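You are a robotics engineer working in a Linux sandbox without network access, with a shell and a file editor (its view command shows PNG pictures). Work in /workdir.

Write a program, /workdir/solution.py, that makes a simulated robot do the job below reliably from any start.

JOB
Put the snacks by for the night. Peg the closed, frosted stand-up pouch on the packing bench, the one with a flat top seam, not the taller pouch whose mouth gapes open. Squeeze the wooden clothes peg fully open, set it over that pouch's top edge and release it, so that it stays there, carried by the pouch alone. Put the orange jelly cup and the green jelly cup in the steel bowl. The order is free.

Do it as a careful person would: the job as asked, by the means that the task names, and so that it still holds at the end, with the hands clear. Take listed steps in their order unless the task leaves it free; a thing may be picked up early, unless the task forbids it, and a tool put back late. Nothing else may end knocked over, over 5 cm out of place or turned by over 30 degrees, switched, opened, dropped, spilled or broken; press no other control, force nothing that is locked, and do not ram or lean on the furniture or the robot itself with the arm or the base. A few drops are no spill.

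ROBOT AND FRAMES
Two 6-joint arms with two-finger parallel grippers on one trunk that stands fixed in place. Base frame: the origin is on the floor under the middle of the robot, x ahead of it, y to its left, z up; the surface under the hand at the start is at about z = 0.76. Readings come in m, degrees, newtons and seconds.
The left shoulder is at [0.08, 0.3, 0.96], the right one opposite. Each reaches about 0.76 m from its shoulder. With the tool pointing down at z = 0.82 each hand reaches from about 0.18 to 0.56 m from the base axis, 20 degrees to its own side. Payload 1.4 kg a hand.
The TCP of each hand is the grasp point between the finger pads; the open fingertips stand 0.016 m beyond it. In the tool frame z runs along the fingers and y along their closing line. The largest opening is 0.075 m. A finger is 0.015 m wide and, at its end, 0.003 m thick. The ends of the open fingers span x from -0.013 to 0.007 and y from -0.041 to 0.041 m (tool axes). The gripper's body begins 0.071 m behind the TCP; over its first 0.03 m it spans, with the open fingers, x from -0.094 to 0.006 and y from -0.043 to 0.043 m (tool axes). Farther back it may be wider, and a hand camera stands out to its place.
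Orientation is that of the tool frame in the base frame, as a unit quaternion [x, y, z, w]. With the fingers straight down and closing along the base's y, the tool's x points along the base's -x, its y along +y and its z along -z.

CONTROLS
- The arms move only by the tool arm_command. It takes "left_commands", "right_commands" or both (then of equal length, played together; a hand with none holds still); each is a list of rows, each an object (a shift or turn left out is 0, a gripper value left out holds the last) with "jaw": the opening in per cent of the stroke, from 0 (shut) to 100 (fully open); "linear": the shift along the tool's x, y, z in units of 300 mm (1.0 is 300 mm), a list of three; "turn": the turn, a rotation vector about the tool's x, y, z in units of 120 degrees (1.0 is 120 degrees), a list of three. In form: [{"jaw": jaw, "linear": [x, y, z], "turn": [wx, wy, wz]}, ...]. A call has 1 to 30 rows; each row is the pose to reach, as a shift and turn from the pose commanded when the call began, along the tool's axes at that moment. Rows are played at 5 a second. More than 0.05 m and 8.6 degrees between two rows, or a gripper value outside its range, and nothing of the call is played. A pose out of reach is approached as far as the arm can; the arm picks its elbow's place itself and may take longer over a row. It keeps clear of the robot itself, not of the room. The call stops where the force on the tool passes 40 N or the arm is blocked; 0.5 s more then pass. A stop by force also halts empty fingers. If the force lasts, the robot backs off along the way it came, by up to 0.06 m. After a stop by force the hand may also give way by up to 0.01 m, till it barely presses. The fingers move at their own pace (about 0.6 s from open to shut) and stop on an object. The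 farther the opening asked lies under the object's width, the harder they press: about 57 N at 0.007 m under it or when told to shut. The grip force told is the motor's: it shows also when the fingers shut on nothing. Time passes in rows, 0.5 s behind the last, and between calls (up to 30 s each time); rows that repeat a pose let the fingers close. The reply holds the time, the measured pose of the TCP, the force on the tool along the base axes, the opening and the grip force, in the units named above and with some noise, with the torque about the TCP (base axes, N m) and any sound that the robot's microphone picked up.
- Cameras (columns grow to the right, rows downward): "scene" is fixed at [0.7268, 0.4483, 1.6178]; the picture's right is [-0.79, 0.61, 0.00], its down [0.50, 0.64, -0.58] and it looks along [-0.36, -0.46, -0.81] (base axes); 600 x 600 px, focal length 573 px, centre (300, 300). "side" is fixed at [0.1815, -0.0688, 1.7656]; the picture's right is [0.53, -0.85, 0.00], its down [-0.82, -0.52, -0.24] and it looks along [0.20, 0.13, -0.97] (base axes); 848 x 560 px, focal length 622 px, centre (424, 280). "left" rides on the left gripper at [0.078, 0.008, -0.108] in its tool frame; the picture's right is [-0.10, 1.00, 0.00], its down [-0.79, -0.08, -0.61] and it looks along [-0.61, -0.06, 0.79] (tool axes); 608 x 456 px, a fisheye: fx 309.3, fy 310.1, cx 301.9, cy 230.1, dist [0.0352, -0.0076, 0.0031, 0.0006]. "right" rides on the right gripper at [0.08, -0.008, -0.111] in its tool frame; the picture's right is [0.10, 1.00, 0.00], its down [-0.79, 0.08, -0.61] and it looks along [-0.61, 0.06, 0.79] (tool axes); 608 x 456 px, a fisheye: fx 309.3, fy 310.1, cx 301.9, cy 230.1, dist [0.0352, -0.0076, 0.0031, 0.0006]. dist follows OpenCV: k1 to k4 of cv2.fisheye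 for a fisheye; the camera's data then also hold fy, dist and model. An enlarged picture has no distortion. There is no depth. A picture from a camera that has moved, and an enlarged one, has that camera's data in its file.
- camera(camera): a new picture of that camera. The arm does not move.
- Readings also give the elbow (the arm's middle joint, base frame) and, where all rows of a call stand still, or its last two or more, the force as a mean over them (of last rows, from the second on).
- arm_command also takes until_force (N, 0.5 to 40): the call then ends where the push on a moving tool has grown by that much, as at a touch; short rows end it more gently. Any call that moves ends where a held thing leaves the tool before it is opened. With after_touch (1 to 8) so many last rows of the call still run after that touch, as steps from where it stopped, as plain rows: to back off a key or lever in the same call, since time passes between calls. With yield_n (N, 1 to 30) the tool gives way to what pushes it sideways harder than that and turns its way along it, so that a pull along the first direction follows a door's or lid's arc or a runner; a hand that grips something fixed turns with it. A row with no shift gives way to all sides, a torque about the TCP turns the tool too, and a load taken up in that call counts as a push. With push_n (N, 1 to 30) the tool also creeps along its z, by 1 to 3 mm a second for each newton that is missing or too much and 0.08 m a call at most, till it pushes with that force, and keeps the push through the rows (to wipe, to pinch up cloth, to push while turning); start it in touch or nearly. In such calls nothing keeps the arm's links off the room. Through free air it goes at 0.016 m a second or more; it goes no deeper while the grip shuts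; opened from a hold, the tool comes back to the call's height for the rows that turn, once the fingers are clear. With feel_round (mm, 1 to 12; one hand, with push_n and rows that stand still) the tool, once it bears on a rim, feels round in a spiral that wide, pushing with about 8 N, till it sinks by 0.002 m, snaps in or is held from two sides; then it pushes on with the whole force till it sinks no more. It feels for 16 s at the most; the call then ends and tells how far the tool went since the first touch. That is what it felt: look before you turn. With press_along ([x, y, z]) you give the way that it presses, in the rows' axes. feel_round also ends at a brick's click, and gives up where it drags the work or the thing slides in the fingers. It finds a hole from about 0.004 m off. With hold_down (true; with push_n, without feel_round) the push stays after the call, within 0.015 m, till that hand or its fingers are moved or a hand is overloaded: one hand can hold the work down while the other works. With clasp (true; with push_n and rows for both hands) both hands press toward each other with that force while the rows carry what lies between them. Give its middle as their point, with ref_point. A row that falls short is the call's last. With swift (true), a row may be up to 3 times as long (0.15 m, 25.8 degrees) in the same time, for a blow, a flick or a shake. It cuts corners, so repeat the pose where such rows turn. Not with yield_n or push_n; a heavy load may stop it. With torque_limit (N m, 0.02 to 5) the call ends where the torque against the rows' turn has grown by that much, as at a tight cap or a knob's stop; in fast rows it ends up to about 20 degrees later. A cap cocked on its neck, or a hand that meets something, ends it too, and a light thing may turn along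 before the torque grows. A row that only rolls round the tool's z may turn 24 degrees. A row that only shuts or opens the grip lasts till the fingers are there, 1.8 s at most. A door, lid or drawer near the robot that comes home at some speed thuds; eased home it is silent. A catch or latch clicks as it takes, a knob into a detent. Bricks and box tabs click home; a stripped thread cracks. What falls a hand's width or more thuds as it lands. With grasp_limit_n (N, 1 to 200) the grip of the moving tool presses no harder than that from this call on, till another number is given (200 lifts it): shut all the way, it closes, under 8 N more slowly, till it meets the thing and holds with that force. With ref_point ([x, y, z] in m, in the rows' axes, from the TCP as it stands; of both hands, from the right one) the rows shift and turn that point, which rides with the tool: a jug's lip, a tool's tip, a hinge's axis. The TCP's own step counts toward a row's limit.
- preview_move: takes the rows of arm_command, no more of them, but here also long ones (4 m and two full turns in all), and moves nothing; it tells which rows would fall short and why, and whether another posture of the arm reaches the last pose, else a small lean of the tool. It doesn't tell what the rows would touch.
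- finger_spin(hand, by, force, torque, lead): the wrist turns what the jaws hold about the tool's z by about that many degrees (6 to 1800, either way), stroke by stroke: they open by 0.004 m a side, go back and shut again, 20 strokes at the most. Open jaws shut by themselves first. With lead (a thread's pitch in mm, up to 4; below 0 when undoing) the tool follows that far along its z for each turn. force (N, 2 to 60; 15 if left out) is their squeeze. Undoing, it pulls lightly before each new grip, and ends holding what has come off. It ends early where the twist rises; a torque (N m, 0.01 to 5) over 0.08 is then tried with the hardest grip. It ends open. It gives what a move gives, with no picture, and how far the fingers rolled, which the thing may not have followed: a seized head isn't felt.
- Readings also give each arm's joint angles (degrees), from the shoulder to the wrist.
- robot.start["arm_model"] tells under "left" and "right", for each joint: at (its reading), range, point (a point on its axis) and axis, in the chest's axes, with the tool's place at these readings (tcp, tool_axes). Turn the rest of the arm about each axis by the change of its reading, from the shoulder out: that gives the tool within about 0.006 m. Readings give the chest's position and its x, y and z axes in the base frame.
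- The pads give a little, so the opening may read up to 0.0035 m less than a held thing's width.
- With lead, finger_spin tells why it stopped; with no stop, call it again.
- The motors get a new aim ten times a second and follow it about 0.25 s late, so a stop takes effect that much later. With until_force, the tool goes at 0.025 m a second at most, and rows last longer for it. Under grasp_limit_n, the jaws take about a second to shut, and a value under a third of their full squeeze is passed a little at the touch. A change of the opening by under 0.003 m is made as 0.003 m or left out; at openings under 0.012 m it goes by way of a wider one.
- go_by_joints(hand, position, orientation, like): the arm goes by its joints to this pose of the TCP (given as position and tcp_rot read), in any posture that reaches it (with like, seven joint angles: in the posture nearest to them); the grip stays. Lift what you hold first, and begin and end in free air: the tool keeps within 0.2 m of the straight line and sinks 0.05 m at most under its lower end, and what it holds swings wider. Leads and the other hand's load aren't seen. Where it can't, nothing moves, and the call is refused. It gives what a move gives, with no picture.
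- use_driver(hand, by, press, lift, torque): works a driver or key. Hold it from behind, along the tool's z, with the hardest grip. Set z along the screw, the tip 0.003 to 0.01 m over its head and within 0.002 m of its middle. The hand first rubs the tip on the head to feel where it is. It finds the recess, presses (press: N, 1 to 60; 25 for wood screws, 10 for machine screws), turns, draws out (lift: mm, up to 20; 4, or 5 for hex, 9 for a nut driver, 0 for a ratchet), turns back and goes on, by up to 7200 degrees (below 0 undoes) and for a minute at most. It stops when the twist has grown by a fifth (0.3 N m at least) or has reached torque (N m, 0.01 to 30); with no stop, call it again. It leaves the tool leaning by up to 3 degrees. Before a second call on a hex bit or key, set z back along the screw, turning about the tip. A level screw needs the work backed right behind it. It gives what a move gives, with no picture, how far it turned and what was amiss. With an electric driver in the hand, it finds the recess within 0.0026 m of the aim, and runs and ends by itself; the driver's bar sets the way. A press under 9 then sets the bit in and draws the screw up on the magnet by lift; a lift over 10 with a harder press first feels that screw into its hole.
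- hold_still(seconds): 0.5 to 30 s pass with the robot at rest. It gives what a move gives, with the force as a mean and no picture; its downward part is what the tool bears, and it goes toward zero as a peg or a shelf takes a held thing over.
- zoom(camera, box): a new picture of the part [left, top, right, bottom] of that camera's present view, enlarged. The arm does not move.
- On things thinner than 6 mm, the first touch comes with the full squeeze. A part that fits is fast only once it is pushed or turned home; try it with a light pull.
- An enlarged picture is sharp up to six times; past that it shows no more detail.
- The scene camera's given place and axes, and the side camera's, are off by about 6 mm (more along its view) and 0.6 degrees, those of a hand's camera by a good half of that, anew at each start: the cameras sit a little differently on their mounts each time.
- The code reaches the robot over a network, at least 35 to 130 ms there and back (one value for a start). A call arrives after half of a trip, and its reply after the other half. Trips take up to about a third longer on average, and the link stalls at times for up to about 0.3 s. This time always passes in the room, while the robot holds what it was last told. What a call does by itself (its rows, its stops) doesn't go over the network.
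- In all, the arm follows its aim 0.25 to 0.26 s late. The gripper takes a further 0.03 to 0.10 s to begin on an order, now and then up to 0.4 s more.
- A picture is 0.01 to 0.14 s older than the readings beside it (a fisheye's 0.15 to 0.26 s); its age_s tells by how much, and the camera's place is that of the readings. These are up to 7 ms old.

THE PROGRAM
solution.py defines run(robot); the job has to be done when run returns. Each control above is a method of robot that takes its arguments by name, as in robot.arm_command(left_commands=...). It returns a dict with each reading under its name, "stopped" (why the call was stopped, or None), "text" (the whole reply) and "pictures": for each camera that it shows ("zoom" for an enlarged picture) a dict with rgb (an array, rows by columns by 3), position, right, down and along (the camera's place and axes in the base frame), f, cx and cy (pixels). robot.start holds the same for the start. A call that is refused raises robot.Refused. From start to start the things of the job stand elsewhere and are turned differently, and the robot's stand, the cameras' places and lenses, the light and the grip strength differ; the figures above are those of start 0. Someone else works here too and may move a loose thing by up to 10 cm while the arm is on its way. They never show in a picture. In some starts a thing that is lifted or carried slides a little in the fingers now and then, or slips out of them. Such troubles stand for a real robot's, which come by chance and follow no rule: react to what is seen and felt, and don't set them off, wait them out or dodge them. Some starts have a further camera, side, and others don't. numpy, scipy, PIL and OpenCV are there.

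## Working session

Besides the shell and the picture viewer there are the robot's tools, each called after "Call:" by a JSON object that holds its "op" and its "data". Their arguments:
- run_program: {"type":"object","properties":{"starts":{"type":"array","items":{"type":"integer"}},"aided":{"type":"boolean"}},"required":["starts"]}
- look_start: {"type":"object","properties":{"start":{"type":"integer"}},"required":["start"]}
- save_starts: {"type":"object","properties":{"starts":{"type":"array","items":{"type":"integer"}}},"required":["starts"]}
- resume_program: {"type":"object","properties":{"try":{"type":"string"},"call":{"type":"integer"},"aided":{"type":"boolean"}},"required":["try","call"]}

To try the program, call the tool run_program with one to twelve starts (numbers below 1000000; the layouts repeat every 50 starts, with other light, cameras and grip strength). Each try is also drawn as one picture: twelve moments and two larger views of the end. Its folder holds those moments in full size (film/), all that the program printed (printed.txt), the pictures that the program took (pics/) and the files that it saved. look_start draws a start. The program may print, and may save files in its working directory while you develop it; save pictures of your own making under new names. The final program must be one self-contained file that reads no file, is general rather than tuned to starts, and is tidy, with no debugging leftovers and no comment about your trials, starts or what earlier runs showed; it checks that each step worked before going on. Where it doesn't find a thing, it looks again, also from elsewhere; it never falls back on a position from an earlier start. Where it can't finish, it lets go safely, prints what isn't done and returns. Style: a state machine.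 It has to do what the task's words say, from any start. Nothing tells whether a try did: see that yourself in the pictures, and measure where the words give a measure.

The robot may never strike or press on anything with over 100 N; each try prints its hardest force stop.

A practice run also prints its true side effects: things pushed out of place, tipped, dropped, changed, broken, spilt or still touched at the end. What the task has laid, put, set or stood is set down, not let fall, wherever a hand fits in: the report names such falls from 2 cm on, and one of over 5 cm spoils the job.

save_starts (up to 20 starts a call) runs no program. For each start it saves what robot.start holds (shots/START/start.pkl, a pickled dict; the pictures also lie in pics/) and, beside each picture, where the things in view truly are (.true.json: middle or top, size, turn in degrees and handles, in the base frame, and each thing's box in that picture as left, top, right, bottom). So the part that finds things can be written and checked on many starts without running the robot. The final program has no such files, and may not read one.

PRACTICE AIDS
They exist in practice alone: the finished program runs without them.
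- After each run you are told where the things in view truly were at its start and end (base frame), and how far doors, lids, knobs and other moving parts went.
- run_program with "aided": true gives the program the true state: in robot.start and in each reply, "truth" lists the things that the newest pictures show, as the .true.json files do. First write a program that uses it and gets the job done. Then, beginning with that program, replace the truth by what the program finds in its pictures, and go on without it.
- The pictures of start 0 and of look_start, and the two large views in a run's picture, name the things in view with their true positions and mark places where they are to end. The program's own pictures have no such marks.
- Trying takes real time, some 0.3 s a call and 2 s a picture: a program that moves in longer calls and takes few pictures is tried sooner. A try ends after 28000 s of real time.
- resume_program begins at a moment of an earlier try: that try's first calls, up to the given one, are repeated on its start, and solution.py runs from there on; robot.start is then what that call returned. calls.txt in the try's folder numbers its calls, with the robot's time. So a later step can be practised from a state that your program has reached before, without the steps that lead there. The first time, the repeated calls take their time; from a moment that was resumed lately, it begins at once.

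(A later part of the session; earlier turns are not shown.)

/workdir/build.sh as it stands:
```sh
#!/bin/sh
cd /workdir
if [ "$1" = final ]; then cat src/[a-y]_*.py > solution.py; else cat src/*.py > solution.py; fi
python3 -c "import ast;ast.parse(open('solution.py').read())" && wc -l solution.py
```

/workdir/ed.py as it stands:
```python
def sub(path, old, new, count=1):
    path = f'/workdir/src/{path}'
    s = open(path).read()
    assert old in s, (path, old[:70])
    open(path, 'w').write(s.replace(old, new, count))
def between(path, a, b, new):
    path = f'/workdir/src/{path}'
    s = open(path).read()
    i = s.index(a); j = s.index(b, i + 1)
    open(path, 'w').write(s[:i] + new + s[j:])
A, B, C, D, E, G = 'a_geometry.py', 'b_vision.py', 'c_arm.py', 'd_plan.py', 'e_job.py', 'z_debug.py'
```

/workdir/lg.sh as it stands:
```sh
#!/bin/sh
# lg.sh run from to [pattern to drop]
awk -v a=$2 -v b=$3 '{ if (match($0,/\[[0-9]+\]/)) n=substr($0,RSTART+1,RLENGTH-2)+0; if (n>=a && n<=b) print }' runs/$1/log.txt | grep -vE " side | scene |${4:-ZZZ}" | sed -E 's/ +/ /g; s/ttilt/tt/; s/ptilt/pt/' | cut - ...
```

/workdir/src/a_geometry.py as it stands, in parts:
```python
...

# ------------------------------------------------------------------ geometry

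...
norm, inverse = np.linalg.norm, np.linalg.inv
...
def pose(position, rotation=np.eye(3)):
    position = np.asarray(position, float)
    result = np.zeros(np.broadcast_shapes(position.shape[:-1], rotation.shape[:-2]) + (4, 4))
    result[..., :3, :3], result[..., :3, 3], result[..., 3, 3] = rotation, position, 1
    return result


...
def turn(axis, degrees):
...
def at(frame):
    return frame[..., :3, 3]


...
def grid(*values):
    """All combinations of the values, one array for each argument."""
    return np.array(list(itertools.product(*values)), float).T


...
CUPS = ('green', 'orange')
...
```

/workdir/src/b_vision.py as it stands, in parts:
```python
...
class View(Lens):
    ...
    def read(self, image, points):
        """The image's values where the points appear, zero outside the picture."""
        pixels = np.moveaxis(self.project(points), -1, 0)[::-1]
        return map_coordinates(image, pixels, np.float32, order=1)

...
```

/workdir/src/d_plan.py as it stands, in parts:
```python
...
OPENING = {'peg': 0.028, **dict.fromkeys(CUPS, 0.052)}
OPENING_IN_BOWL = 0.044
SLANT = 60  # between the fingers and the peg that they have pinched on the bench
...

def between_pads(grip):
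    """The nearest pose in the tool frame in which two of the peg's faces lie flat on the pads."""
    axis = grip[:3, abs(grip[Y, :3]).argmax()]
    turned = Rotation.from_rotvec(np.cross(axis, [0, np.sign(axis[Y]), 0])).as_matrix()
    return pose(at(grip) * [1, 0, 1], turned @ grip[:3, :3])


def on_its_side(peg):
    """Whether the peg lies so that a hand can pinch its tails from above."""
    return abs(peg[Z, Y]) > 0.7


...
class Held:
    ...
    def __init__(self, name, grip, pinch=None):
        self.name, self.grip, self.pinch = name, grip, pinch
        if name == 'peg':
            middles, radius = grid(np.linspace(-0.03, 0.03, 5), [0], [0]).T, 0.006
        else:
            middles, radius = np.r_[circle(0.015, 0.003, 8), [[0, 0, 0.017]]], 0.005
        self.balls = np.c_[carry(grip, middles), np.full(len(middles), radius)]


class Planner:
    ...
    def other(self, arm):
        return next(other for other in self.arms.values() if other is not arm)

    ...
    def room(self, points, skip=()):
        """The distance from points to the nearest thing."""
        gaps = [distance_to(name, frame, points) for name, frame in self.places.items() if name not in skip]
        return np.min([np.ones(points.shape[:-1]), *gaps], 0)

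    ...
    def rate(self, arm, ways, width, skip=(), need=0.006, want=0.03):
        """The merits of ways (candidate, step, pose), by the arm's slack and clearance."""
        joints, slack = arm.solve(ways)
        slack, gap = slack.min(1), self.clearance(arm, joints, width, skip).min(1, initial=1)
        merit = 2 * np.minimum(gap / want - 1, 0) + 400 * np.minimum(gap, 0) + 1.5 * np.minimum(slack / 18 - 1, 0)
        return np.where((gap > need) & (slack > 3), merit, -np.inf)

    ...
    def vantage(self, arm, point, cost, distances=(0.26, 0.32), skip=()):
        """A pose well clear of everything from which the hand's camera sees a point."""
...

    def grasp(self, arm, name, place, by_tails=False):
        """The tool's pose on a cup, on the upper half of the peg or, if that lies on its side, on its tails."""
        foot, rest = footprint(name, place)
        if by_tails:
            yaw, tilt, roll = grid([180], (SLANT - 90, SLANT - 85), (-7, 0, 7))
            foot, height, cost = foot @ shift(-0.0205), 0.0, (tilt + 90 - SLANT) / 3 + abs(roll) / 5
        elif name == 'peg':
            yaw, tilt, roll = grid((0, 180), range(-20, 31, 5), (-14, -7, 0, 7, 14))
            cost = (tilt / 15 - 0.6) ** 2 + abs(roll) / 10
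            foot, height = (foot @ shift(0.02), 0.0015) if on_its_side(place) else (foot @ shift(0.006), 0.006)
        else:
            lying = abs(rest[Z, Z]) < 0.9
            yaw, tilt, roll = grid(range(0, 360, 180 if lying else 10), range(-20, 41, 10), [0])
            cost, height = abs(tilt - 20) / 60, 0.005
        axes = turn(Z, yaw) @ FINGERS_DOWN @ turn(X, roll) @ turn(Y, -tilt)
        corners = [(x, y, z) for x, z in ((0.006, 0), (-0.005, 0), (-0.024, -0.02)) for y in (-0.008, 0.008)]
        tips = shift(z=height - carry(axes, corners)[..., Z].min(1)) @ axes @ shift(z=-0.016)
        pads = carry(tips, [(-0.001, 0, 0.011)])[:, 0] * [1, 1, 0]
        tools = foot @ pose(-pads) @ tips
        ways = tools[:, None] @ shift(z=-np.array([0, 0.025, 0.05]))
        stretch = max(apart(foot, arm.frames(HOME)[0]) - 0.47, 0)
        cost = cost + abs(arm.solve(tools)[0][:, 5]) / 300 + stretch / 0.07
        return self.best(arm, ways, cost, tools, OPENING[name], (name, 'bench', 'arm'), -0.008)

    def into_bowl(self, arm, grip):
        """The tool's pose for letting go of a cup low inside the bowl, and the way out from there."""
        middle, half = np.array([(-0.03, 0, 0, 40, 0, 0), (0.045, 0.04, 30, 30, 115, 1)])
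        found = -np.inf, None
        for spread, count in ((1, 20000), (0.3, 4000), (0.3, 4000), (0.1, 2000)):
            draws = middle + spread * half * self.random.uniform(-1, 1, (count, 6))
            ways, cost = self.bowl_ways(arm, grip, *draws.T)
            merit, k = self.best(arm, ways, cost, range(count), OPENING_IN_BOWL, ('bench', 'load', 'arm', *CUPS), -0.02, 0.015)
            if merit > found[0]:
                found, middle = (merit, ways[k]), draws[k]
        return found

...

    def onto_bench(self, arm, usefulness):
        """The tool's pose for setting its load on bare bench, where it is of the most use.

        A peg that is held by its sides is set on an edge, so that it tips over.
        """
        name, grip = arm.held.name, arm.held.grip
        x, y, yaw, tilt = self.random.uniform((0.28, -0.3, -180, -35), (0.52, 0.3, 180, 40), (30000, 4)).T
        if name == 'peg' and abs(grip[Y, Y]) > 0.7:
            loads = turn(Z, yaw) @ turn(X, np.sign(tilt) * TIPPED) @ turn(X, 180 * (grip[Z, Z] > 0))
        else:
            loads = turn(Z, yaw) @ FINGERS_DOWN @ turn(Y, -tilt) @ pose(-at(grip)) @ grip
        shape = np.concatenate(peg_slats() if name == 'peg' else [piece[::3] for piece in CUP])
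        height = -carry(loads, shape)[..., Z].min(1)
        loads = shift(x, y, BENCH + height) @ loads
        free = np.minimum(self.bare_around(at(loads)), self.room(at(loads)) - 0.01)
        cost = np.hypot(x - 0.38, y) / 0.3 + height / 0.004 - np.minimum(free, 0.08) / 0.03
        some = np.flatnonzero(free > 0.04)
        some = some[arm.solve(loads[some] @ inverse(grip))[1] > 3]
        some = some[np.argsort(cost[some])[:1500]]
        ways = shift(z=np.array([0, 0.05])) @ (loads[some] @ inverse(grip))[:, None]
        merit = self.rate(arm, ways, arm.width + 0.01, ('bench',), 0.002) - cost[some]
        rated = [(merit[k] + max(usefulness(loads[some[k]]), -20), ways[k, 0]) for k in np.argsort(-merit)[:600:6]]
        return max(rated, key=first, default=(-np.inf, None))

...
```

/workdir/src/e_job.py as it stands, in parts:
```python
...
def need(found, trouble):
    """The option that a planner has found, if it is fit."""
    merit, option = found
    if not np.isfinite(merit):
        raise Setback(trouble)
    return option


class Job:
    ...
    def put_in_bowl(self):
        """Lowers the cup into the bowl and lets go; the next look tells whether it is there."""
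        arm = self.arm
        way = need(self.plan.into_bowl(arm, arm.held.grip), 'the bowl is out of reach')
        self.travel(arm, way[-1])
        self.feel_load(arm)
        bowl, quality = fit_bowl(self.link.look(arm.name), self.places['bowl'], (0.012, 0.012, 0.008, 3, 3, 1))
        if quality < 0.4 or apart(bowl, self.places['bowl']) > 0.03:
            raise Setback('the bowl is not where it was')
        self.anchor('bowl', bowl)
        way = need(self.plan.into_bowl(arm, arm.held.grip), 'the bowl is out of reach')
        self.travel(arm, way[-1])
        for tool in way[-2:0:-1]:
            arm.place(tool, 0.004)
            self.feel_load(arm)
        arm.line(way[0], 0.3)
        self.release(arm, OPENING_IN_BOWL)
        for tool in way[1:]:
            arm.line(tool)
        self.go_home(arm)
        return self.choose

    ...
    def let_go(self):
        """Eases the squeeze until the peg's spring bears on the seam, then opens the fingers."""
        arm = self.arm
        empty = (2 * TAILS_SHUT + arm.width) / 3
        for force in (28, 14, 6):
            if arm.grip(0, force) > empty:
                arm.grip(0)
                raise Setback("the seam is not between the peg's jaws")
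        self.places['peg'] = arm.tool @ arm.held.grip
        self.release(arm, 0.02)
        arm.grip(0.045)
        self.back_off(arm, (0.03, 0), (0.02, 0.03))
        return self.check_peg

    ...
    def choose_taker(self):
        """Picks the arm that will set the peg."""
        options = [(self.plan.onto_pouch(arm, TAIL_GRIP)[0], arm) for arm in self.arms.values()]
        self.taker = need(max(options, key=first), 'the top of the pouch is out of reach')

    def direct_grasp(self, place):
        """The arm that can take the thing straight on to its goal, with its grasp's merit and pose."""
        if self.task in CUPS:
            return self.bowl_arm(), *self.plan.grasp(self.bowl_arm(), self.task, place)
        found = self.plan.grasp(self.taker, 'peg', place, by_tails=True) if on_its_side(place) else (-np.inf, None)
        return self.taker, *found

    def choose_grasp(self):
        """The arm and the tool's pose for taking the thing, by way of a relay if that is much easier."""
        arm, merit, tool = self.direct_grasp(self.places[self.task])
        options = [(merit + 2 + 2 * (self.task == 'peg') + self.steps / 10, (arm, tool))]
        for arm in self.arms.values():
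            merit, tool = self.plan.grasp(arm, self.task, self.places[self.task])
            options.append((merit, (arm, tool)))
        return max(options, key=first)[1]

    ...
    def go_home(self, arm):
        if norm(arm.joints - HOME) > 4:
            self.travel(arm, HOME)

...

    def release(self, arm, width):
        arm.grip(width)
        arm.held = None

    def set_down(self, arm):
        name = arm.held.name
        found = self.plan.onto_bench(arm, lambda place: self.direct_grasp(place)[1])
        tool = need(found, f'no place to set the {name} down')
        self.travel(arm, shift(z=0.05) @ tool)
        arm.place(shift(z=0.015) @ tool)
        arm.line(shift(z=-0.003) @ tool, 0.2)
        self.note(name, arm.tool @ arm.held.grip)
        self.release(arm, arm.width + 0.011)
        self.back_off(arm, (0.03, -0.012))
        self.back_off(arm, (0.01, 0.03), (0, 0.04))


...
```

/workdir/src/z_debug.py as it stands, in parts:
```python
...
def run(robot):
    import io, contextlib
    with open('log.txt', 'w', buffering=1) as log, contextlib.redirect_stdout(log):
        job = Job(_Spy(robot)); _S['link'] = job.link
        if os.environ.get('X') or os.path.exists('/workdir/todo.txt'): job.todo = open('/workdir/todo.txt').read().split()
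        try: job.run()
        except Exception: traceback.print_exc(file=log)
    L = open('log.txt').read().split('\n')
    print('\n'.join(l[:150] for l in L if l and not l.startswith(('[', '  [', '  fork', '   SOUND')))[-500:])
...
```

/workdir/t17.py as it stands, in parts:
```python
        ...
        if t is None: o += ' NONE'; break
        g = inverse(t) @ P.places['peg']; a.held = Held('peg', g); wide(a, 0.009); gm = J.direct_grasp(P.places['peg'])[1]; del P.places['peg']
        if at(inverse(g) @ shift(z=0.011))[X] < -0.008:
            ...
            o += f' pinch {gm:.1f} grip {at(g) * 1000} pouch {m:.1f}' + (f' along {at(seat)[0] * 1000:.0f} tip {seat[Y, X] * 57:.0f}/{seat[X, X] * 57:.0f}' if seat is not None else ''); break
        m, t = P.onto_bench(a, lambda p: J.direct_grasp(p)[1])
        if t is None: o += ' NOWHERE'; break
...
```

```bash
cd /workdir && cat > p1.py <<'EOF'
from ed import *
between(D, "def between_pads(", "def on_its_side", '''def between_pads(grip):
    """The nearest pose in the tool frame in which two of the peg's faces lie flat on the pads."""
    across = abs(grip[Y, :3]).argmax()
    grip = grip @ turn(X, 180 * (grip[Y, across] < 0))
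    turned = Rotation.from_rotvec(np.cross(grip[:3, across], [0, 1, 0])).as_matrix()
    return pose(at(grip) * [1, 0, 1], turned @ grip[:3, :3])


''')
sub(D, "OPENING_IN_BOWL = 0.044", "RELEASE = {'peg': 0.021, **dict.fromkeys(CUPS, 0.044)}")
sub(D, "range(count), OPENING_IN_BOWL,", "range(count), RELEASE[arm.held.name],")
sub(E, "self.release(arm, OPENING_IN_BOWL)", "self.release(arm)")
sub(E, "self.release(arm, 0.02)", "self.release(arm)")
sub(E, "self.release(arm, arm.width + 0.011)", "self.release(arm)")
sub(E, """    def release(self, arm, width):
        arm.grip(width)""", """    def release(self, arm):
        arm.grip(RELEASE[arm.held.name])""")
sub(D, "def grasp(self, arm, name, place, by_tails=False):", "def grasp(self, arm, name, place, by_tails=False, facing=0):")
sub(D, "yaw, tilt, roll = grid((0, 180), range(-20, 31, 5)", "yaw, tilt, roll = grid([facing], range(-20, 31, 5)")
sub(D, "def onto_bench(self, arm, usefulness):", "def onto_bench(self, arm, name, grip, usefulness):")
sub(D, "        name, grip = arm.held.name, arm.held.grip\n        x, y, yaw", "        x, y, yaw")
sub(D, "for setting its load on bare bench", "for setting a thing on bare bench")
sub(D, "self.room(at(loads)) - 0.01)", "self.room(at(loads), (name,)) - 0.01)")
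sub(D, "self.rate(arm, ways, arm.width + 0.01, ('bench',), 0.002)", "self.rate(arm, ways, RELEASE[name], (name, 'bench', 'arm'), 0.002)")
between(E, "    def choose_grasp(", "    # ------", '''    def relay_pose(self, arm, grip):
        """The merit and the tool's pose of setting the thing down for the hand that takes it on."""
        return self.plan.onto_bench(arm, self.task, grip, lambda place: self.direct_grasp(place)[1])

    def choose_grasp(self):
        """The arm and the tool's pose for taking the thing, by way of a relay if that is much easier."""
        name, place = self.task, self.places[self.task]
        arm, merit, tool = self.direct_grasp(place)
        options = [(merit + 2 + self.steps / 10, (arm, tool))]
        for arm, facing in itertools.product(self.arms.values(), (0, 180) if name == 'peg' else [0]):
            merit, tool = self.plan.grasp(arm, name, place, facing=facing)
            if name == 'peg' and merit - 2 > options[0][0]:
                merit += max(self.relay_pose(arm, between_pads(inverse(tool) @ place))[0], -30)
            elif name == 'peg':
                continue
            options.append((merit, (arm, tool)))
        return max(options, key=first)[1]

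''')
sub(E, """        found = self.plan.onto_bench(arm, lambda place: self.direct_grasp(place)[1])
        tool = need(found, f'no place to set the {name} down')
""", """        tool = need(self.relay_pose(arm, arm.held.grip), f'no place to set the {name} down')
        self.go_home(self.plan.other(arm))
""")
sub(E, """        if name == 'peg':
            self.choose_taker()
        options = []
        for arm in self.arms.values():
            merit, tool = self.plan.vantage(arm, at(place), cost, skip=(name,))
            options.append((merit + 2 * (arm is self.choose_grasp()[0]), (arm, tool)))
""", """        if name == 'peg':
            self.choose_taker()
        options, favourite = [], self.taker if name == 'peg' else self.choose_grasp()[0]
        for arm in self.arms.values():
            merit, tool = self.plan.vantage(arm, at(place), cost, skip=(name,))
            options.append((merit + 2 * (arm is favourite), (arm, tool)))
""")
s = open('t17.py').read().replace("P.onto_bench(a, lambda p: J.direct_grasp(p)[1])", "J.relay_pose(a, g)").replace("g = inverse(t) @ P.places['peg'];", "g = between_pads(inverse(t) @ P.places['peg']);")
open('t17.py', 'w').write(s)
EOF
python3 p1.py && ./build.sh && python3 t17.py $(seq 0 19)
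```

```text
1641 solution.py
 0 left tip(l -4.4 at [365.1 -13.7] sl 26 cl 6 tz -0.56) pinch -2.5 grip [16.1  0.  22.4] pouch -1.6 along -45 tip 0/0 0.8
 1 left tip(l -3.6 at [405.9  77.3] sl 20 cl 7 tz -0.55) pinch -2.1 grip [16.1 -0.  22.4] pouch -1.6 along -45 tip 0/0 0.8
 2 left tip(r -3.1 at [372.3  -2.2] sl 31 cl 7 tz -0.55) pinch -2.2 grip [16.1  0.  22.4] pouch -1.6 along 45 tip -0/-0 1.2
 3 left tip(l -3.0 at [370.8  23.7] sl 21 cl 7 tz -0.55) pinch -2.1 grip [16.1  0.  22.4] pouch -1.6 along -45 tip 0/0 1.5
 4 right tip(l -3.4 at [ 439.6 -132.5] sl 36 cl 7 tz -0.54) pinch -2.1 grip [16.1  0.  22.4] pouch -1.6 along 45 tip -0/-0 1.3
 5 left tip(l -3.1 at [408.3   8.6] sl 26 cl 6 tz -0.53) pinch -2.2 grip [16.1 -0.  22.4] pouch -1.6 along 45 tip -0/-0 1.1
 6 left tip(r -3.0 at [373.6  22.8] sl 31 cl 7 tz -0.54) pinch -2.1 grip [16.1  0.  22.4] pouch -1.6 along -45 tip 0/0 1.4
 7 right tip(r -9.1 at [357.4  42.1] sl 22 cl 7 tz -0.53) pinch -2.1 grip [16.1  0.  22.4] pouch -1.6 along -45 tip 0/0 1.3
 8 left tip(r -3.0 at [372.3  -2.2] sl 31 cl 7 tz -0.55) pinch -2.2 grip [16.1  0.  22.4] pouch -1.6 along 45 tip -0/-0 1.3
 9 left tip(l -4.3 at [454.  280.1] sl 17 cl 4 tz -0.56) pinch -2.1 grip [16.1  0.  22.4] pouch -1.6 along -45 tip 0/0 1.0
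10 left tip(r -3.2 at [354.9 -62.9] sl 30 cl 6 tz -0.53) pinch -2.2 grip [16.1  0.  22.4] pouch -1.6 along -45 tip 0/0 1.4
11 left tip(r -3.1 at [411.3 -24.1] sl 30 cl 6 tz -0.53) pinch -2.2 grip [16.1  0.  22.4] pouch -1.6 along -45 tip 0/0 1.3
12 left tip(l -3.5 at [407.6 -51.6] sl 33 cl 6 tz -0.51) pinch -2.3 grip [16.1  0.  22.4] pouch -1.6 along -45 tip 0/0 1.4
13 left tip(l -3.6 at [415.8   9.4] sl 30 cl 7 tz -0.55) pinch -2.2 grip [16.1  0.  22.4] pouch -1.6 along -45 tip 0/0 1.3
14 left tip(r -3.4 at [427.9  -8.1] sl 31 cl 7 tz -0.55) pinch -2.2 grip [16.1 -0.  22.4] pouch -1.6 along 45 tip -0/-0 1.2
15 left tip(l -5.0 at [375.6   2.8] sl 25 cl 7 tz -0.55) pinch -2.2 grip [16.1 -0.  22.4] pouch -2.0 along 45 tip -4/-0 1.0
16 left tip(l -3.0 at [360.   14.1] sl 20 cl 7 tz -0.54) pinch -2.1 grip [16.1 -0.  22.4] pouch -1.6 along -45 tip 0/0 1.0
17 right tip(r -5.3 at [372.2  -1.7] sl 20 cl 7 tz -0.55) pinch -2.2 grip [16.1  0.  22.4] pouch -1.6 along -45 tip 0/0 1.4
18 right tip(r -3.6 at [394.1 -18.3] sl 25 cl 7 tz -0.53) pinch -2.1 grip [16.1  0.  22.4] pouch -1.6 along -45 tip 0/0 1.3
19 left tip(l -8.5 at [348.6 -10.1] sl 20 cl 6 tz -0.53) pinch -2.8 grip [16.1  0.  22.4] pouch -2.4 along 45 tip -8/-0 1.3
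```

```bash
cd /workdir && cat > p1.py <<'EOF'
from ed import *
sub(G, "job.todo = open('/workdir/todo.txt').read().split()", "job.todo = open('/workdir/todo.txt').read().split(); globals()['MOST_STEPS'] = 22")
EOF
python3 p1.py && ./build.sh && echo peg > todo.txt
```

```text
1641 solution.py
```

Call:
{"op": "run_program", "data": {"starts": [4,13], "aided": true}}

```text
start 4: the program ran to its end; ended at 308 s after 179 calls; force stops 0; side effects: none; picture: runs/068_start4/film.png
truly, at the start (base frame, m): clothes peg jaw middle [0.404, -0.055, 0.769], turned to -0.0 degrees (shut 0.0, open 12.0); clothes peg middle [0.402, -0.06, 0.763], turned 71.0 degrees; green wafer roll pouch middle [0.537, 0.041, 0.84], turned -139.0 degrees; jelly cup middle [0.416, 0.087, 0.771], turned -106.0 degrees; steel mixing bowl middle [0.702, -0.278, 0.805], turned -27.0 degrees; jelly cup middle [0.507, -0.241, 0.771], turned 6.0 degrees; memo pad middle [0.629, 0.23, 0.764], turned -110.0 degrees; sealer timer dial middle [0.611, -0.465, 0.791], turned to 0.0 degrees (shut 0.0, open 240.0); clear wrapper middle [0.671, 0.261, 0.76], its own corners [[0.638, 0.299, 0.76], [0.63, 0.23, 0.76], [0.705, 0.222, 0.76], [0.712, 0.291, 0.76]], 100% lying open; sealer arm middle [0.763, -0.47, 0.902], turned to -0.0 degrees (shut 0.0, open 20.0); heat sealer middle [0.78, -0.47, 0.809], turned -90.0 degrees; tea carton flap middle [0.777, 0.112, 0.768], turned to 52.0 degrees (shut 0.0, open 88.0)
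truly, at the end (base frame, m): clothes peg jaw middle [0.505, 0.001, 0.947], turned to 4.8 degrees (shut 0.0, open 12.0); clothes peg middle [0.501, 0.005, 0.952], turned 138.0 degrees; green wafer roll pouch middle [0.538, 0.043, 0.84], turned -136.0 degrees; jelly cup middle [0.416, 0.087, 0.771], turned -106.0 degrees; steel mixing bowl middle [0.702, -0.278, 0.805], turned -27.0 degrees; jelly cup middle [0.507, -0.241, 0.771], turned 6.0 degrees; sealer timer dial middle [0.611, -0.465, 0.791], turned to 0.0 degrees (shut 0.0, open 240.0); memo pad middle [0.629, 0.23, 0.764], turned -110.0 degrees; clear wrapper middle [0.671, 0.261, 0.76], its own corners [[0.638, 0.299, 0.76], [0.63, 0.23, 0.76], [0.705, 0.222, 0.76], [0.712, 0.291, 0.76]], 100% lying open
truly, parts that move: clothes peg jaw turns from 0 (shut) to 12 (open) degrees: -0 at the start, -0 to 12 on the way, 4.8 at the end; sealer timer dial turns from 0 (shut) to 240 (open) degrees: 0 at the start, 0 to 0 on the way, 0 at the end; sealer arm turns from 0 (shut) to 20 (open) degrees: -0 at the start, -0 to -0 on the way, -0 at the end; tea carton flap turns from 0 (shut) to 88 (open) degrees: 52 at the start, 52 to 52 on the way, 52 at the end
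take: the peg is not where it was
Not done: the peg on the closed pouch

start 13: the program ran to its end; ended at 138 s after 102 calls; force stops 0; side effects: none; picture: runs/068_start13/film.png
truly, at the start (base frame, m): clothes peg jaw middle [0.394, -0.039, 0.769], turned to -0.0 degrees (shut 0.0, open 12.0); clothes peg middle [0.392, -0.034, 0.763], turned -71.0 degrees; green wafer roll pouch middle [0.541, 0.08, 0.84], turned -28.0 degrees; jelly cup middle [0.502, 0.185, 0.771], turned 155.0 degrees; steel mixing bowl middle [0.761, -0.149, 0.805], turned -120.0 degrees; jelly cup middle [0.478, -0.247, 0.771], turned 105.0 degrees; sealer timer dial middle [0.611, -0.365, 0.791], turned to 0.0 degrees (shut 0.0, open 240.0); memo pad middle [0.629, 0.33, 0.764], turned -110.0 degrees; clear wrapper middle [0.671, 0.361, 0.76], its own corners [[0.638, 0.399, 0.76], [0.63, 0.33, 0.76], [0.705, 0.322, 0.76], [0.712, 0.391, 0.76]], 100% lying open; sealer arm middle [0.763, -0.37, 0.902], turned to -0.0 degrees (shut 0.0, open 20.0); heat sealer middle [0.78, -0.37, 0.809], turned -90.0 degrees; tea carton flap middle [0.777, 0.212, 0.768], turned to 52.0 degrees (shut 0.0, open 88.0)
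truly, at the end (base frame, m): clothes peg jaw middle [0.416, -0.025, 0.765], turned to -0.0 degrees (shut 0.0, open 12.0); clothes peg middle [0.409, -0.022, 0.765], turned 33.0 degrees; green wafer roll pouch middle [0.541, 0.08, 0.84], turned -28.0 degrees; jelly cup middle [0.502, 0.185, 0.771], turned 155.0 degrees; steel mixing bowl middle [0.761, -0.149, 0.805], turned -120.0 degrees; jelly cup middle [0.478, -0.247, 0.771], turned 105.0 degrees; sealer timer dial middle [0.611, -0.365, 0.791], turned to 0.0 degrees (shut 0.0, open 240.0); memo pad middle [0.629, 0.33, 0.764], turned -110.0 degrees; clear wrapper middle [0.671, 0.361, 0.76], its own corners [[0.638, 0.399, 0.76], [0.63, 0.33, 0.76], [0.705, 0.322, 0.76], [0.712, 0.391, 0.76]], 100% lying open; sealer arm middle [0.763, -0.37, 0.902], turned to -0.0 degrees (shut 0.0, open 20.0)
truly, parts that move: clothes peg jaw turns from 0 (shut) to 12 (open) degrees: -0 at the start, -0 to -0 on the way, -0 at the end; sealer timer dial turns from 0 (shut) to 240 (open) degrees: 0 at the start, 0 to 0 on the way, 0 at the end; sealer arm turns from 0 (shut) to 20 (open) degrees: -0 at the start, -0 to -0 on the way, -0 at the end; tea carton flap turns from 0 (shut) to 88 (open) degrees: 52 at the start, 52 to 52 on the way, 52 at the end
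relay: no clear way for the left arm
relay: no clear way for the left arm
Not done: the peg on the closed pouch
```

```bash
cd /workdir; ./lg.sh 068_start4 0 130 'onto_bench|vantage|fork' 190 | cut -c1-175
```

```text
[0] t=0.0 PREPARE ['peg'] None
 [1] calibrate [ 4.3 3. -4.2]
 [3] calibrate [-6.2 2.2 5.2]
 [4] #1 right bowl q=1.00 at [ 712.4 -275.4 854.2] err [10.4 2.6 4.2] yaw 28.2 tt 0 intool [-275.1 80.4 290.5] up [ 0.2 0.1 57.3]
 [4] #2 right bowl q=0.92 at [ 701. -266.3 847.2] err [-1. 11.7 -2.8] yaw 26.6 tt 0 intool [-261.5 88.5 293.9] up [ 0.2 -0. 57.3]
[4] t=5.2 CHOOSE ['peg'] None
[9] t=5.2 INSPECT ['peg'] None
 [9] choose_taker right
 [17] #13 right peg q=0.98 at [395.9 -62.7 759.8] err [-6.1 -2.7 -6.2] yaw 0.1 tt 0 intool [ 5.8 -14.2 136.8] up [-0.5 3. 57.2]
[18] t=11.5 TAKE ['peg'] right
 [20] grip left (0.028,) -> 0.0286 F=0.0
 [22] #14 left peg q=0.99 at [401.4 -62.6 775.1] err [-0.6 -2.6 9.1] yaw 1.5 tt 0 intool [-4.2 5. 65.6] up [ 1.7 0.2 57.3]
 [22] #15 left peg q=0.99 at [400.7 -65.7 771.2] err [-1.3 -5.7 5.2] yaw 1.1 tt 0 intool [-6.2 4.7 70.2] up [-0.7 2. 57.3]
 [23] #16 left peg q=0.99 at [400.6 -65.9 770.8] err [-1.4 -5.9 4.8] yaw 1.2 tt 0 intool [-6.4 4.7 70.6] up [-0.7 1.2 57.3]
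 [23] #17 left peg q=1.00 at [400.3 -67.4 768.8] err [-1.7 -7.4 2.8] yaw 1.0 tt 0 intool [-7.3 4.6 72.9] up [-1.9 1.8 57.2]
 [24] line left left [-3.5 1.3 0.8 -0.1 -0.3 0.4] F=[-3.9, 4.7, 1.2] w=0.0286
 [25] line left left [ 1.7 -1.4 -0.6 0.2 0. -0.2] F=[-3.0, 3.9, -0.6] w=0.0286
 [26] line left left [-1.6 0.6 -1.6 -0.2 0.1 0.4] F=[3.2, -2.1, 0.3] w=0.0286
 [27] line left left [ 0.4 0.7 -0.2 -0.5 -0.1 -0.4] F=[-1.4, 1.3, -0.9] w=0.0286
 [28] #18 left peg q=0.90 at [466.4 -67.7 723.3] err [ 1.4 -50.7 -42.7] yaw 3.0 tt 0 intool [28.3 56.7 84.9] up [ 4.4 -2.6 57.1]
 [28] #19 left peg q=0.89 at [460.8 -25.2 768. ] err [-4.2 -8.2 2. ] yaw 2.1 tt 0 intool [53.6 43.2 30. ] up [ 2.1 1.9 57.2]
take: the peg is not where it was
[28] t=33.5 RECOVER ['peg'] left
[29] t=41.2 CHOOSE ['peg'] left
[34] t=41.2 INSPECT ['peg'] left
 [34] choose_taker right
 [42] #30 right peg q=0.99 at [464.9 -14.4 755.8] err [ -0.1 2.6 -10.2] yaw -0.1 tt 0 intool [ -0.4 6.8 148.4] up [-0.7 1. 57.3]
[43] t=46.8 TAKE ['peg'] right
 [45] grip left (0.028,) -> 0.0286 F=0.0
 [48] #31 left peg q=1.00 at [464.3 -21.9 769.1] err [-0.7 -4.9 3.1] yaw 0.7 tt 0 intool [-13. -1.6 68.6] up [ 1. 2.2 57.2]
 [48] #32 left peg q=1.00 at [463.3 -26. 761.2] err [-1.7 -9. -4.8] yaw 0.4 tt 0 intool [-17.8 -2.1 76.1] up [-0.6 1.1 57.3]
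 [49] #33 left peg q=1.00 at [464.3 -21.3 769.1] err [-0.7 -4.3 3.1] yaw 0.8 tt 0 intool [-12.5 -1.8 68.6] up [-0.1 1.7 57.3]
 [49] #34 left peg q=1.00 at [464.2 -21.8 768.7] err [-0.8 -4.8 2.7] yaw 0.8 tt 0 intool [-13.1 -1.8 68.9] up [ 0.7 1.9 57.3]
 [50] line left left [-0.5 1.7 2.2 -0.3 -0. 0.4] F=[-5.7, 5.7, 0.5] w=0.0286
 [51] line left left [ 0.6 -2.5 1.7 0.7 0.2 0.1] F=[-1.3, 2.1, 1.4] w=0.0286
 [52] line left left [-0.7 1.9 -2.3 -0.8 -0.4 -0.3] F=[0.3, -1.0, 1.5] w=0.0286
 [53] line left left [-0.4 2.4 -6.2 -0.5 -0.1 0.1] F=[5.0, -6.6, -2.3] w=0.0286
 [54] line left left [ 0.1 -1.5 1.1 0.1 -0.1 -0.2] F=[-1.0, 0.5, -2.1] w=0.0286
 [55] #35 left peg q=1.00 at [463.7 -22.3 768.6] err [-1.3 -5.3 2.6] yaw 0.6 tt 0 intool [-8.8 -3.2 38.1] up [-0.3 1. 57.3]
 [55] #36 left peg q=1.00 at [462.6 -25.7 764.7] err [-2.4 -8.7 -1.3] yaw 1.1 tt 0 intool [-12.6 -3.4 41.7] up [ 1.7 -0.9 57.3]
 [56] line left left [-1.6 -3.1 4.6 0.7 0.4 0.2] F=[-2.0, 2.4, 1.7] w=0.0286
 [57] #37 left peg q=1.00 at [464.5 -19.7 770.1] err [-0.5 -2.7 4.1] yaw 1.1 tt 0 intool [-6.2 -4.4 19.9] up [ 1.2 -1.6 57.3]
 [57] #38 left peg q=1.00 at [464.2 -20.5 768.8] err [-0.8 -3.5 2.8] yaw 1.0 tt 0 intool [-7.2 -4.6 21.2] up [ 0.6 -0.1 57.3]
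 [58] line left left [-1.8 1.8 -1.4 -0.4 -0.1 0.5] F=[1.3, -0.8, 1.0] w=0.0286
 [59] #39 left peg q=1.00 at [464.1 -20.2 769.4] err [-0.9 -3.2 3.4] yaw 1.1 tt 0 intool [-9.6 1.2 16.1] up [ 1. 0.9 57.3]
 [59] #40 left peg q=1.00 at [464.1 -20.4 769. ] err [-0.9 -3.4 3. ] yaw 1.0 tt 0 intool [-9.9 1.2 16.5] up [ 0.6 0.9 57.3]
 [60] line left left [ 0.8 0.3 0. -0.1 -0.3 -0.4] F=[-2.8, 4.8, -0.1] w=0.0286
 [61] grip left (0, 200) -> 0.009 F=51.3
 [62] line left left [-0.2 0.3 -6.2 -0.4 -0.1 0.5] F=[0.8, -0.4, -0.9] w=0.009
[62] t=80.0 RELAY ['peg'] left
 [64] line left left [ 6.5 -12.5 6.5 0.4 1. 1.9] F=[-0.4, 1.7, 2.3] w=0.0087
 [65] line left left [-1.6 1.3 -0.8 0.2 -0.2 -0.9] F=[0.1, -0.2, 1.3] w=0.0087
 [66] line left left [ 3.2 -5.8 2.3 0.9 0.2 1.1] F=[0.2, -1.0, 2.4] w=0.0087
 [67] grip left (0.021,) -> 0.0207 F=0.3
 [68] line left left [-5.4 0.9 -5.5 0.3 -1.1 -0.6] F=[2.3, -3.8, -1.0] w=0.0207
 [69] line left left [-0.9 10.9 0.4 -0.8 -0.1 -1.2] F=[0.7, -1.9, -2.3] w=0.0207
[70] t=100.5 CHOOSE ['peg'] left
[75] t=100.5 INSPECT ['peg'] left
 [75] choose_taker right
 [83] #51 right peg q=0.90 at [ 438.9 -111. 746.2] err [ -0.1 -6. -21.8] yaw -1.9 tt 90 intool [ 50.6 9.1 166.6] up [-1.9 -1.8 57.2]
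[84] t=106.7 TAKE ['peg'] right
 [85] grip right (0.028,) -> 0.0274 F=0.1
 [88] #52 right peg q=0.98 at [ 438.4 -106.6 770.2] err [-0.6 -1.6 2.2] yaw -0.4 tt 90 intool [22.3 -2.1 72. ] up [ 0.1 57.3 1.6]
 [88] #53 right peg q=0.98 at [ 438.4 -106.7 770. ] err [-0.6 -1.7 2. ] yaw -0.4 tt 90 intool [22.2 -2.1 72.2] up [ 0.5 57.3 1.6]
 [89] line right left [ 0.4 0.9 0.8 -0.4 -0.1 0.1] F=[-4.0, -0.7, 0.4] w=0.0274
 [90] #54 right peg q=0.97 at [ 437.4 -104.4 770.2] err [-1.6 0.6 2.2] yaw -0.2 tt 90 intool [18.4 0.9 74.3] up [-0.4 57.3 1.5]
 [90] #55 right peg q=0.97 at [ 437.4 -104.4 770.2] err [-1.6 0.6 2.2] yaw -0.2 tt 90 intool [18.4 0.9 74.4] up [-0.4 57.3 1.5]
 [91] line right left [-1. -1.1 -0.3 0.4 -0.2 -0.1] F=[-1.9, 0.0, 2.2] w=0.0274
 [92] #56 right peg q=0.99 at [ 437.4 -105.9 769.4] err [-1.6 -0.9 1.4] yaw -0.2 tt 90 intool [13.2 -1.3 42.2] up [-0.3 57.3 1.7]
 [92] #57 right peg q=0.99 at [ 437.4 -105.9 769.4] err [-1.6 -0.9 1.4] yaw -0.2 tt 90 intool [13.2 -1.3 42.2] up [-0.3 57.3 1.7]
 [93] line right left [-0.9 2.5 0.4 -0.5 -0.2 -0.2] F=[-2.7, -1.6, 1.8] w=0.0274
 [94] #58 right peg q=0.97 at [ 437.7 -106.7 768.7] err [-1.3 -1.7 0.7] yaw -0.1 tt 90 intool [13.9 3.4 23. ] up [-0. 57.3 1.5]
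 [94] #59 right peg q=0.97 at [ 437.7 -106.7 768.7] err [-1.3 -1.7 0.7] yaw -0.1 tt 90 intool [13.9 3.4 23. ] up [-0. 57.3 1.5]
 [95] line right left [-1.1 1. 1.7 -0.2 -0.2 0. ] F=[2.2, -0.3, 1.6] w=0.0277
 [96] #60 right peg q=0.97 at [ 438.8 -108.5 768.8] err [-0.2 -3.5 0.8] yaw -0.3 tt 90 intool [13.3 2.3 23.1] up [ 0.2 57.3 1.6]
 [96] #61 right peg q=0.97 at [ 438.8 -108.5 768.8] err [-0.2 -3.5 0.8] yaw -0.3 tt 90 intool [13.3 2.3 23.1] up [ 0.2 57.3 1.6]
 [97] line right left [-2.1 1.5 0.7 -0.5 -0.2 -0. ] F=[-3.1, 0.1, 2.9] w=0.0277
 SOUND ['heard: thud']
 [98] grip right (0, 200) -> 0.0078 F=50.8
 [99] line right left [ 5.4 0.2 -5.7 -0.1 -0. -0.2] F=[0.2, 0.5, -2.6] w=0.0078
 [100] #62 right peg q=0.86 at [ 441.8 -116.8 802.5] err [ 0.8 -2.8 -0.5] yaw 5.7 tt 92 intool [13.8 1.6 24.9] up [ 1.7 57.2 2.7]
[100] t=134.6 HOVER ['peg'] right
 [103] #63 right peg q=0.87 at [474.5 -28. 986.5] err [ 5.5 -2. -8.5] yaw 80.4 tt 95 intool [16.5 0.6 25.9] up [-57.3 1.4 0.1]
 [104] #64 right pouch q=1.00 at [531.3 40. 860.5] err [-5.7 -1. -4. ] yaw 1.9 tt 0 intool [ 85. 13.4 163.3] up [ 0.1 -1.2 57.3]
 [104] see_mouth [89.3 3.8 35.6] tip 1.0 lean 1.4 skew -4.2 w=0.0078 | pivot est [88.5 3.2 35.6] true [95.3 3. 36. ] jaw 12.0 pt 0
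 [105] line right left [ 0.8 2.6 1.6 -0.3 -0.4 -0.4] F=[-3.2, -1.6, -0.8] w=0.0078
 [106] line right left [ 5. 0.2 -0.4 0.1 0.7 0.3] F=[1.0, 0.5, 2.9] w=0.0078
 [107] line right left [-1.9 -1.6 -1. -0. -0.1 0.1] F=[0.8, -0.4, 2.5] w=0.0078
 [108] line right left [-2.9 0.6 -0.6 0. -0.5 -0.2] F=[-0.8, 0.3, 0.2] w=0.0078
 [109] line right left [-0.9 -0.9 -0.7 0.5 -0.1 0.1] F=[-0.4, 0.8, -2.1] w=0.0078
 [110] #65 right peg q=0.78 at [505.5 1.9 968. ] err [ 4.5 -3.1 -7. ] yaw -14.1 tt 96 intool [16.4 0.7 25.3] up [-57.3 -0.4 1.2]
 [111] #66 right pouch q=0.75 at [533.3 38.9 862. ] err [-3.7 -2.1 -2.5] yaw 2.3 tt 0 intool [ 89.5 3.9 114.9] up [-0.1 -1.5 57.3]
 [111] see_mouth [45.5 1.9 15.7] tip 0.4 lean -0.3 skew 0.2 w=0.0078 | pivot est [45.7 1.7 15.7] true [50.8 2.8 15. ] jaw 12.0 pt 0
 [112] line right left [ 4.8 1.2 3. -0.3 0.9 0.2] F=[-1.9, -0.8, -0.2] w=0.0078
 [113] line right left [-3.2 -1.4 -1.6 0.2 -0.7 -0.1] F=[-4.2, -2.1, -0.9] w=0.0078
 [114] line right left [-0.3 1.6 -1. -0.1 0.2 -0. ] F=[3.6, 2.2, 0.2] w=0.0078
 [115] #67 right peg q=0.75 at [510.8 -1.2 963.4] err [ 4.8 -4.2 -6.6] yaw -20.2 tt 96 intool [16.6 0.5 25.3] up [-57.3 -0.7 1.5]
 [116] #68 right pouch q=0.69 at [534.2 37.2 861.8] err [-2.8 -3.8 -2.7] yaw 1.8 tt 0 intool [ 86.6 7.6 111.2] up [-0.1 -1.4 57.3]
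 [116] see_mouth [43.2 6.5 11.4] tip -0.2 lean -0.5 skew 0.7 w=0.0078 | pivot est [43.5 6.6 11.4] true [48.6 7.7 11. ] jaw 12.0 pt 0
[116] t=157.8 FEEL_EDGE ['peg'] right
 [117] #69 right pouch q=0.69 at [534.2 37.3 861.8] err [-2.8 -3.7 -2.7] yaw 1.9 tt 0 intool [ 86.5 7.6 111.2] up [-0.1 -1.4 57.3]
 [117] see_mouth [43.2 6.5 11.4] tip -0.2 lean -0.5 skew 0.5 w=0.0078 | pivot est [43.5 6.6 11.4] true [48.6 7.7 11. ] jaw 12.0 pt 0
 [119] #70 right pouch q=0.69 at [534.2 37.5 861.2] err [-2.8 -3.5 -3.3] yaw 1.8 tt 0 intool [ 83.8 6.8 109.5] up [ 0. -1.3 57.3]
 [119] see_mouth [43.7 5.9 7.6] tip -0.2 lean -1.2 skew 0.9 w=0.0078 | pivot est [44.5 6.1 7.6] true [49.3 7. 7. ] jaw 12.0 pt 0
 [119] dab [-0.5 7.4] -> [ 5.9 7.6 923.1] edge 0.0
 [121] #71 right pouch q=0.81 at [535.3 38.3 860. ] err [-1.7 -2.7 -4.5] yaw 2.0 tt 0 intool [ 82.3 7. 110.1] up [-0.3 -1.4 57.3]
 [121] see_mouth [45.1 5.4 6.5] tip 0.2 lean -1.3 skew 0.5 w=0.0078 | pivot est [45.9 5.3 6.4] true [50. 6.3 4. ] jaw 12.0 pt 0
 [121] dab [0. 1.5] -> [ 5.4 6.5 920.5] edge 0.0
 [123] #72 right pouch q=0.62 at [535.1 38.5 860.3] err [-1.9 -2.5 -4.2] yaw 1.7 tt 0 intool [ 84.6 7.9 109.1] up [-0.2 -1.3 57.3]
 [123] see_mouth [43.6 6.4 7.7] tip 0.3 lean -1.9 skew 0.8 w=0.0078 | pivot est [44.8 6.3 7.7] true [49.3 7. 6. ] jaw 12.0 pt 0
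 [123] dab [0.3 1.5] -> [ 6.4 7.7 922.2] edge 0.0
 [125] #73 right pouch q=0.88 at [535.5 38.5 860.7] err [-1.5 -2.5 -3.8] yaw 2.0 tt 0 intool [ 81. 7.5 108.9] up [-0.3 -1. 57.3]
 [125] see_mouth [45.1 6.3 4.4] tip -0.2 lean -1.9 skew 0.4 w=0.0078 | pivot est [46.3 6.4 4.3] true [50. 7.7 3. ] jaw 12.0 pt 0
 [125] dab [-0.2 1.5] -> [ 6.3 4.4 919.2] edge 0.0
 [127] #74 right pouch q=0.81 at [535.4 38.8 860.1] err [-1.6 -2.2 -4.4] yaw 1.9 tt 0 intool [ 83. 6.7 108.7] up [-0.1 -1.2 57.3]
 [127] see_mouth [44.5 5.3 5.8] tip 0.2 lean -2.2 skew 0.8 w=0.0078 | pivot est [45.9 5.1 5.8] true [49.3 5.6 4. ] jaw 12.0 pt 0
 [127] dab [-0.1 1.5] -> [ 5.3 5.8 920.1] edge 0.0
 [129] #75 right pouch q=0.88 at [535.4 38.3 860. ] err [-1.6 -2.7 -4.5] yaw 2.0 tt 0 intool [ 80.3 7.9 107.8] up [-0.3 -1.2 57.3]
 [129] see_mouth [45.1 6.3 2.8] tip 0.2 lean -2.5 skew 0.5 w=0.0078 | pivot est [46.7 6.1 2.8] true [50.7 7. 0. ] jaw 12.0 pt 0
 [129] dab [0.4 1.5] -> [ 6.3 2.8 916.9] edge 0.0
```

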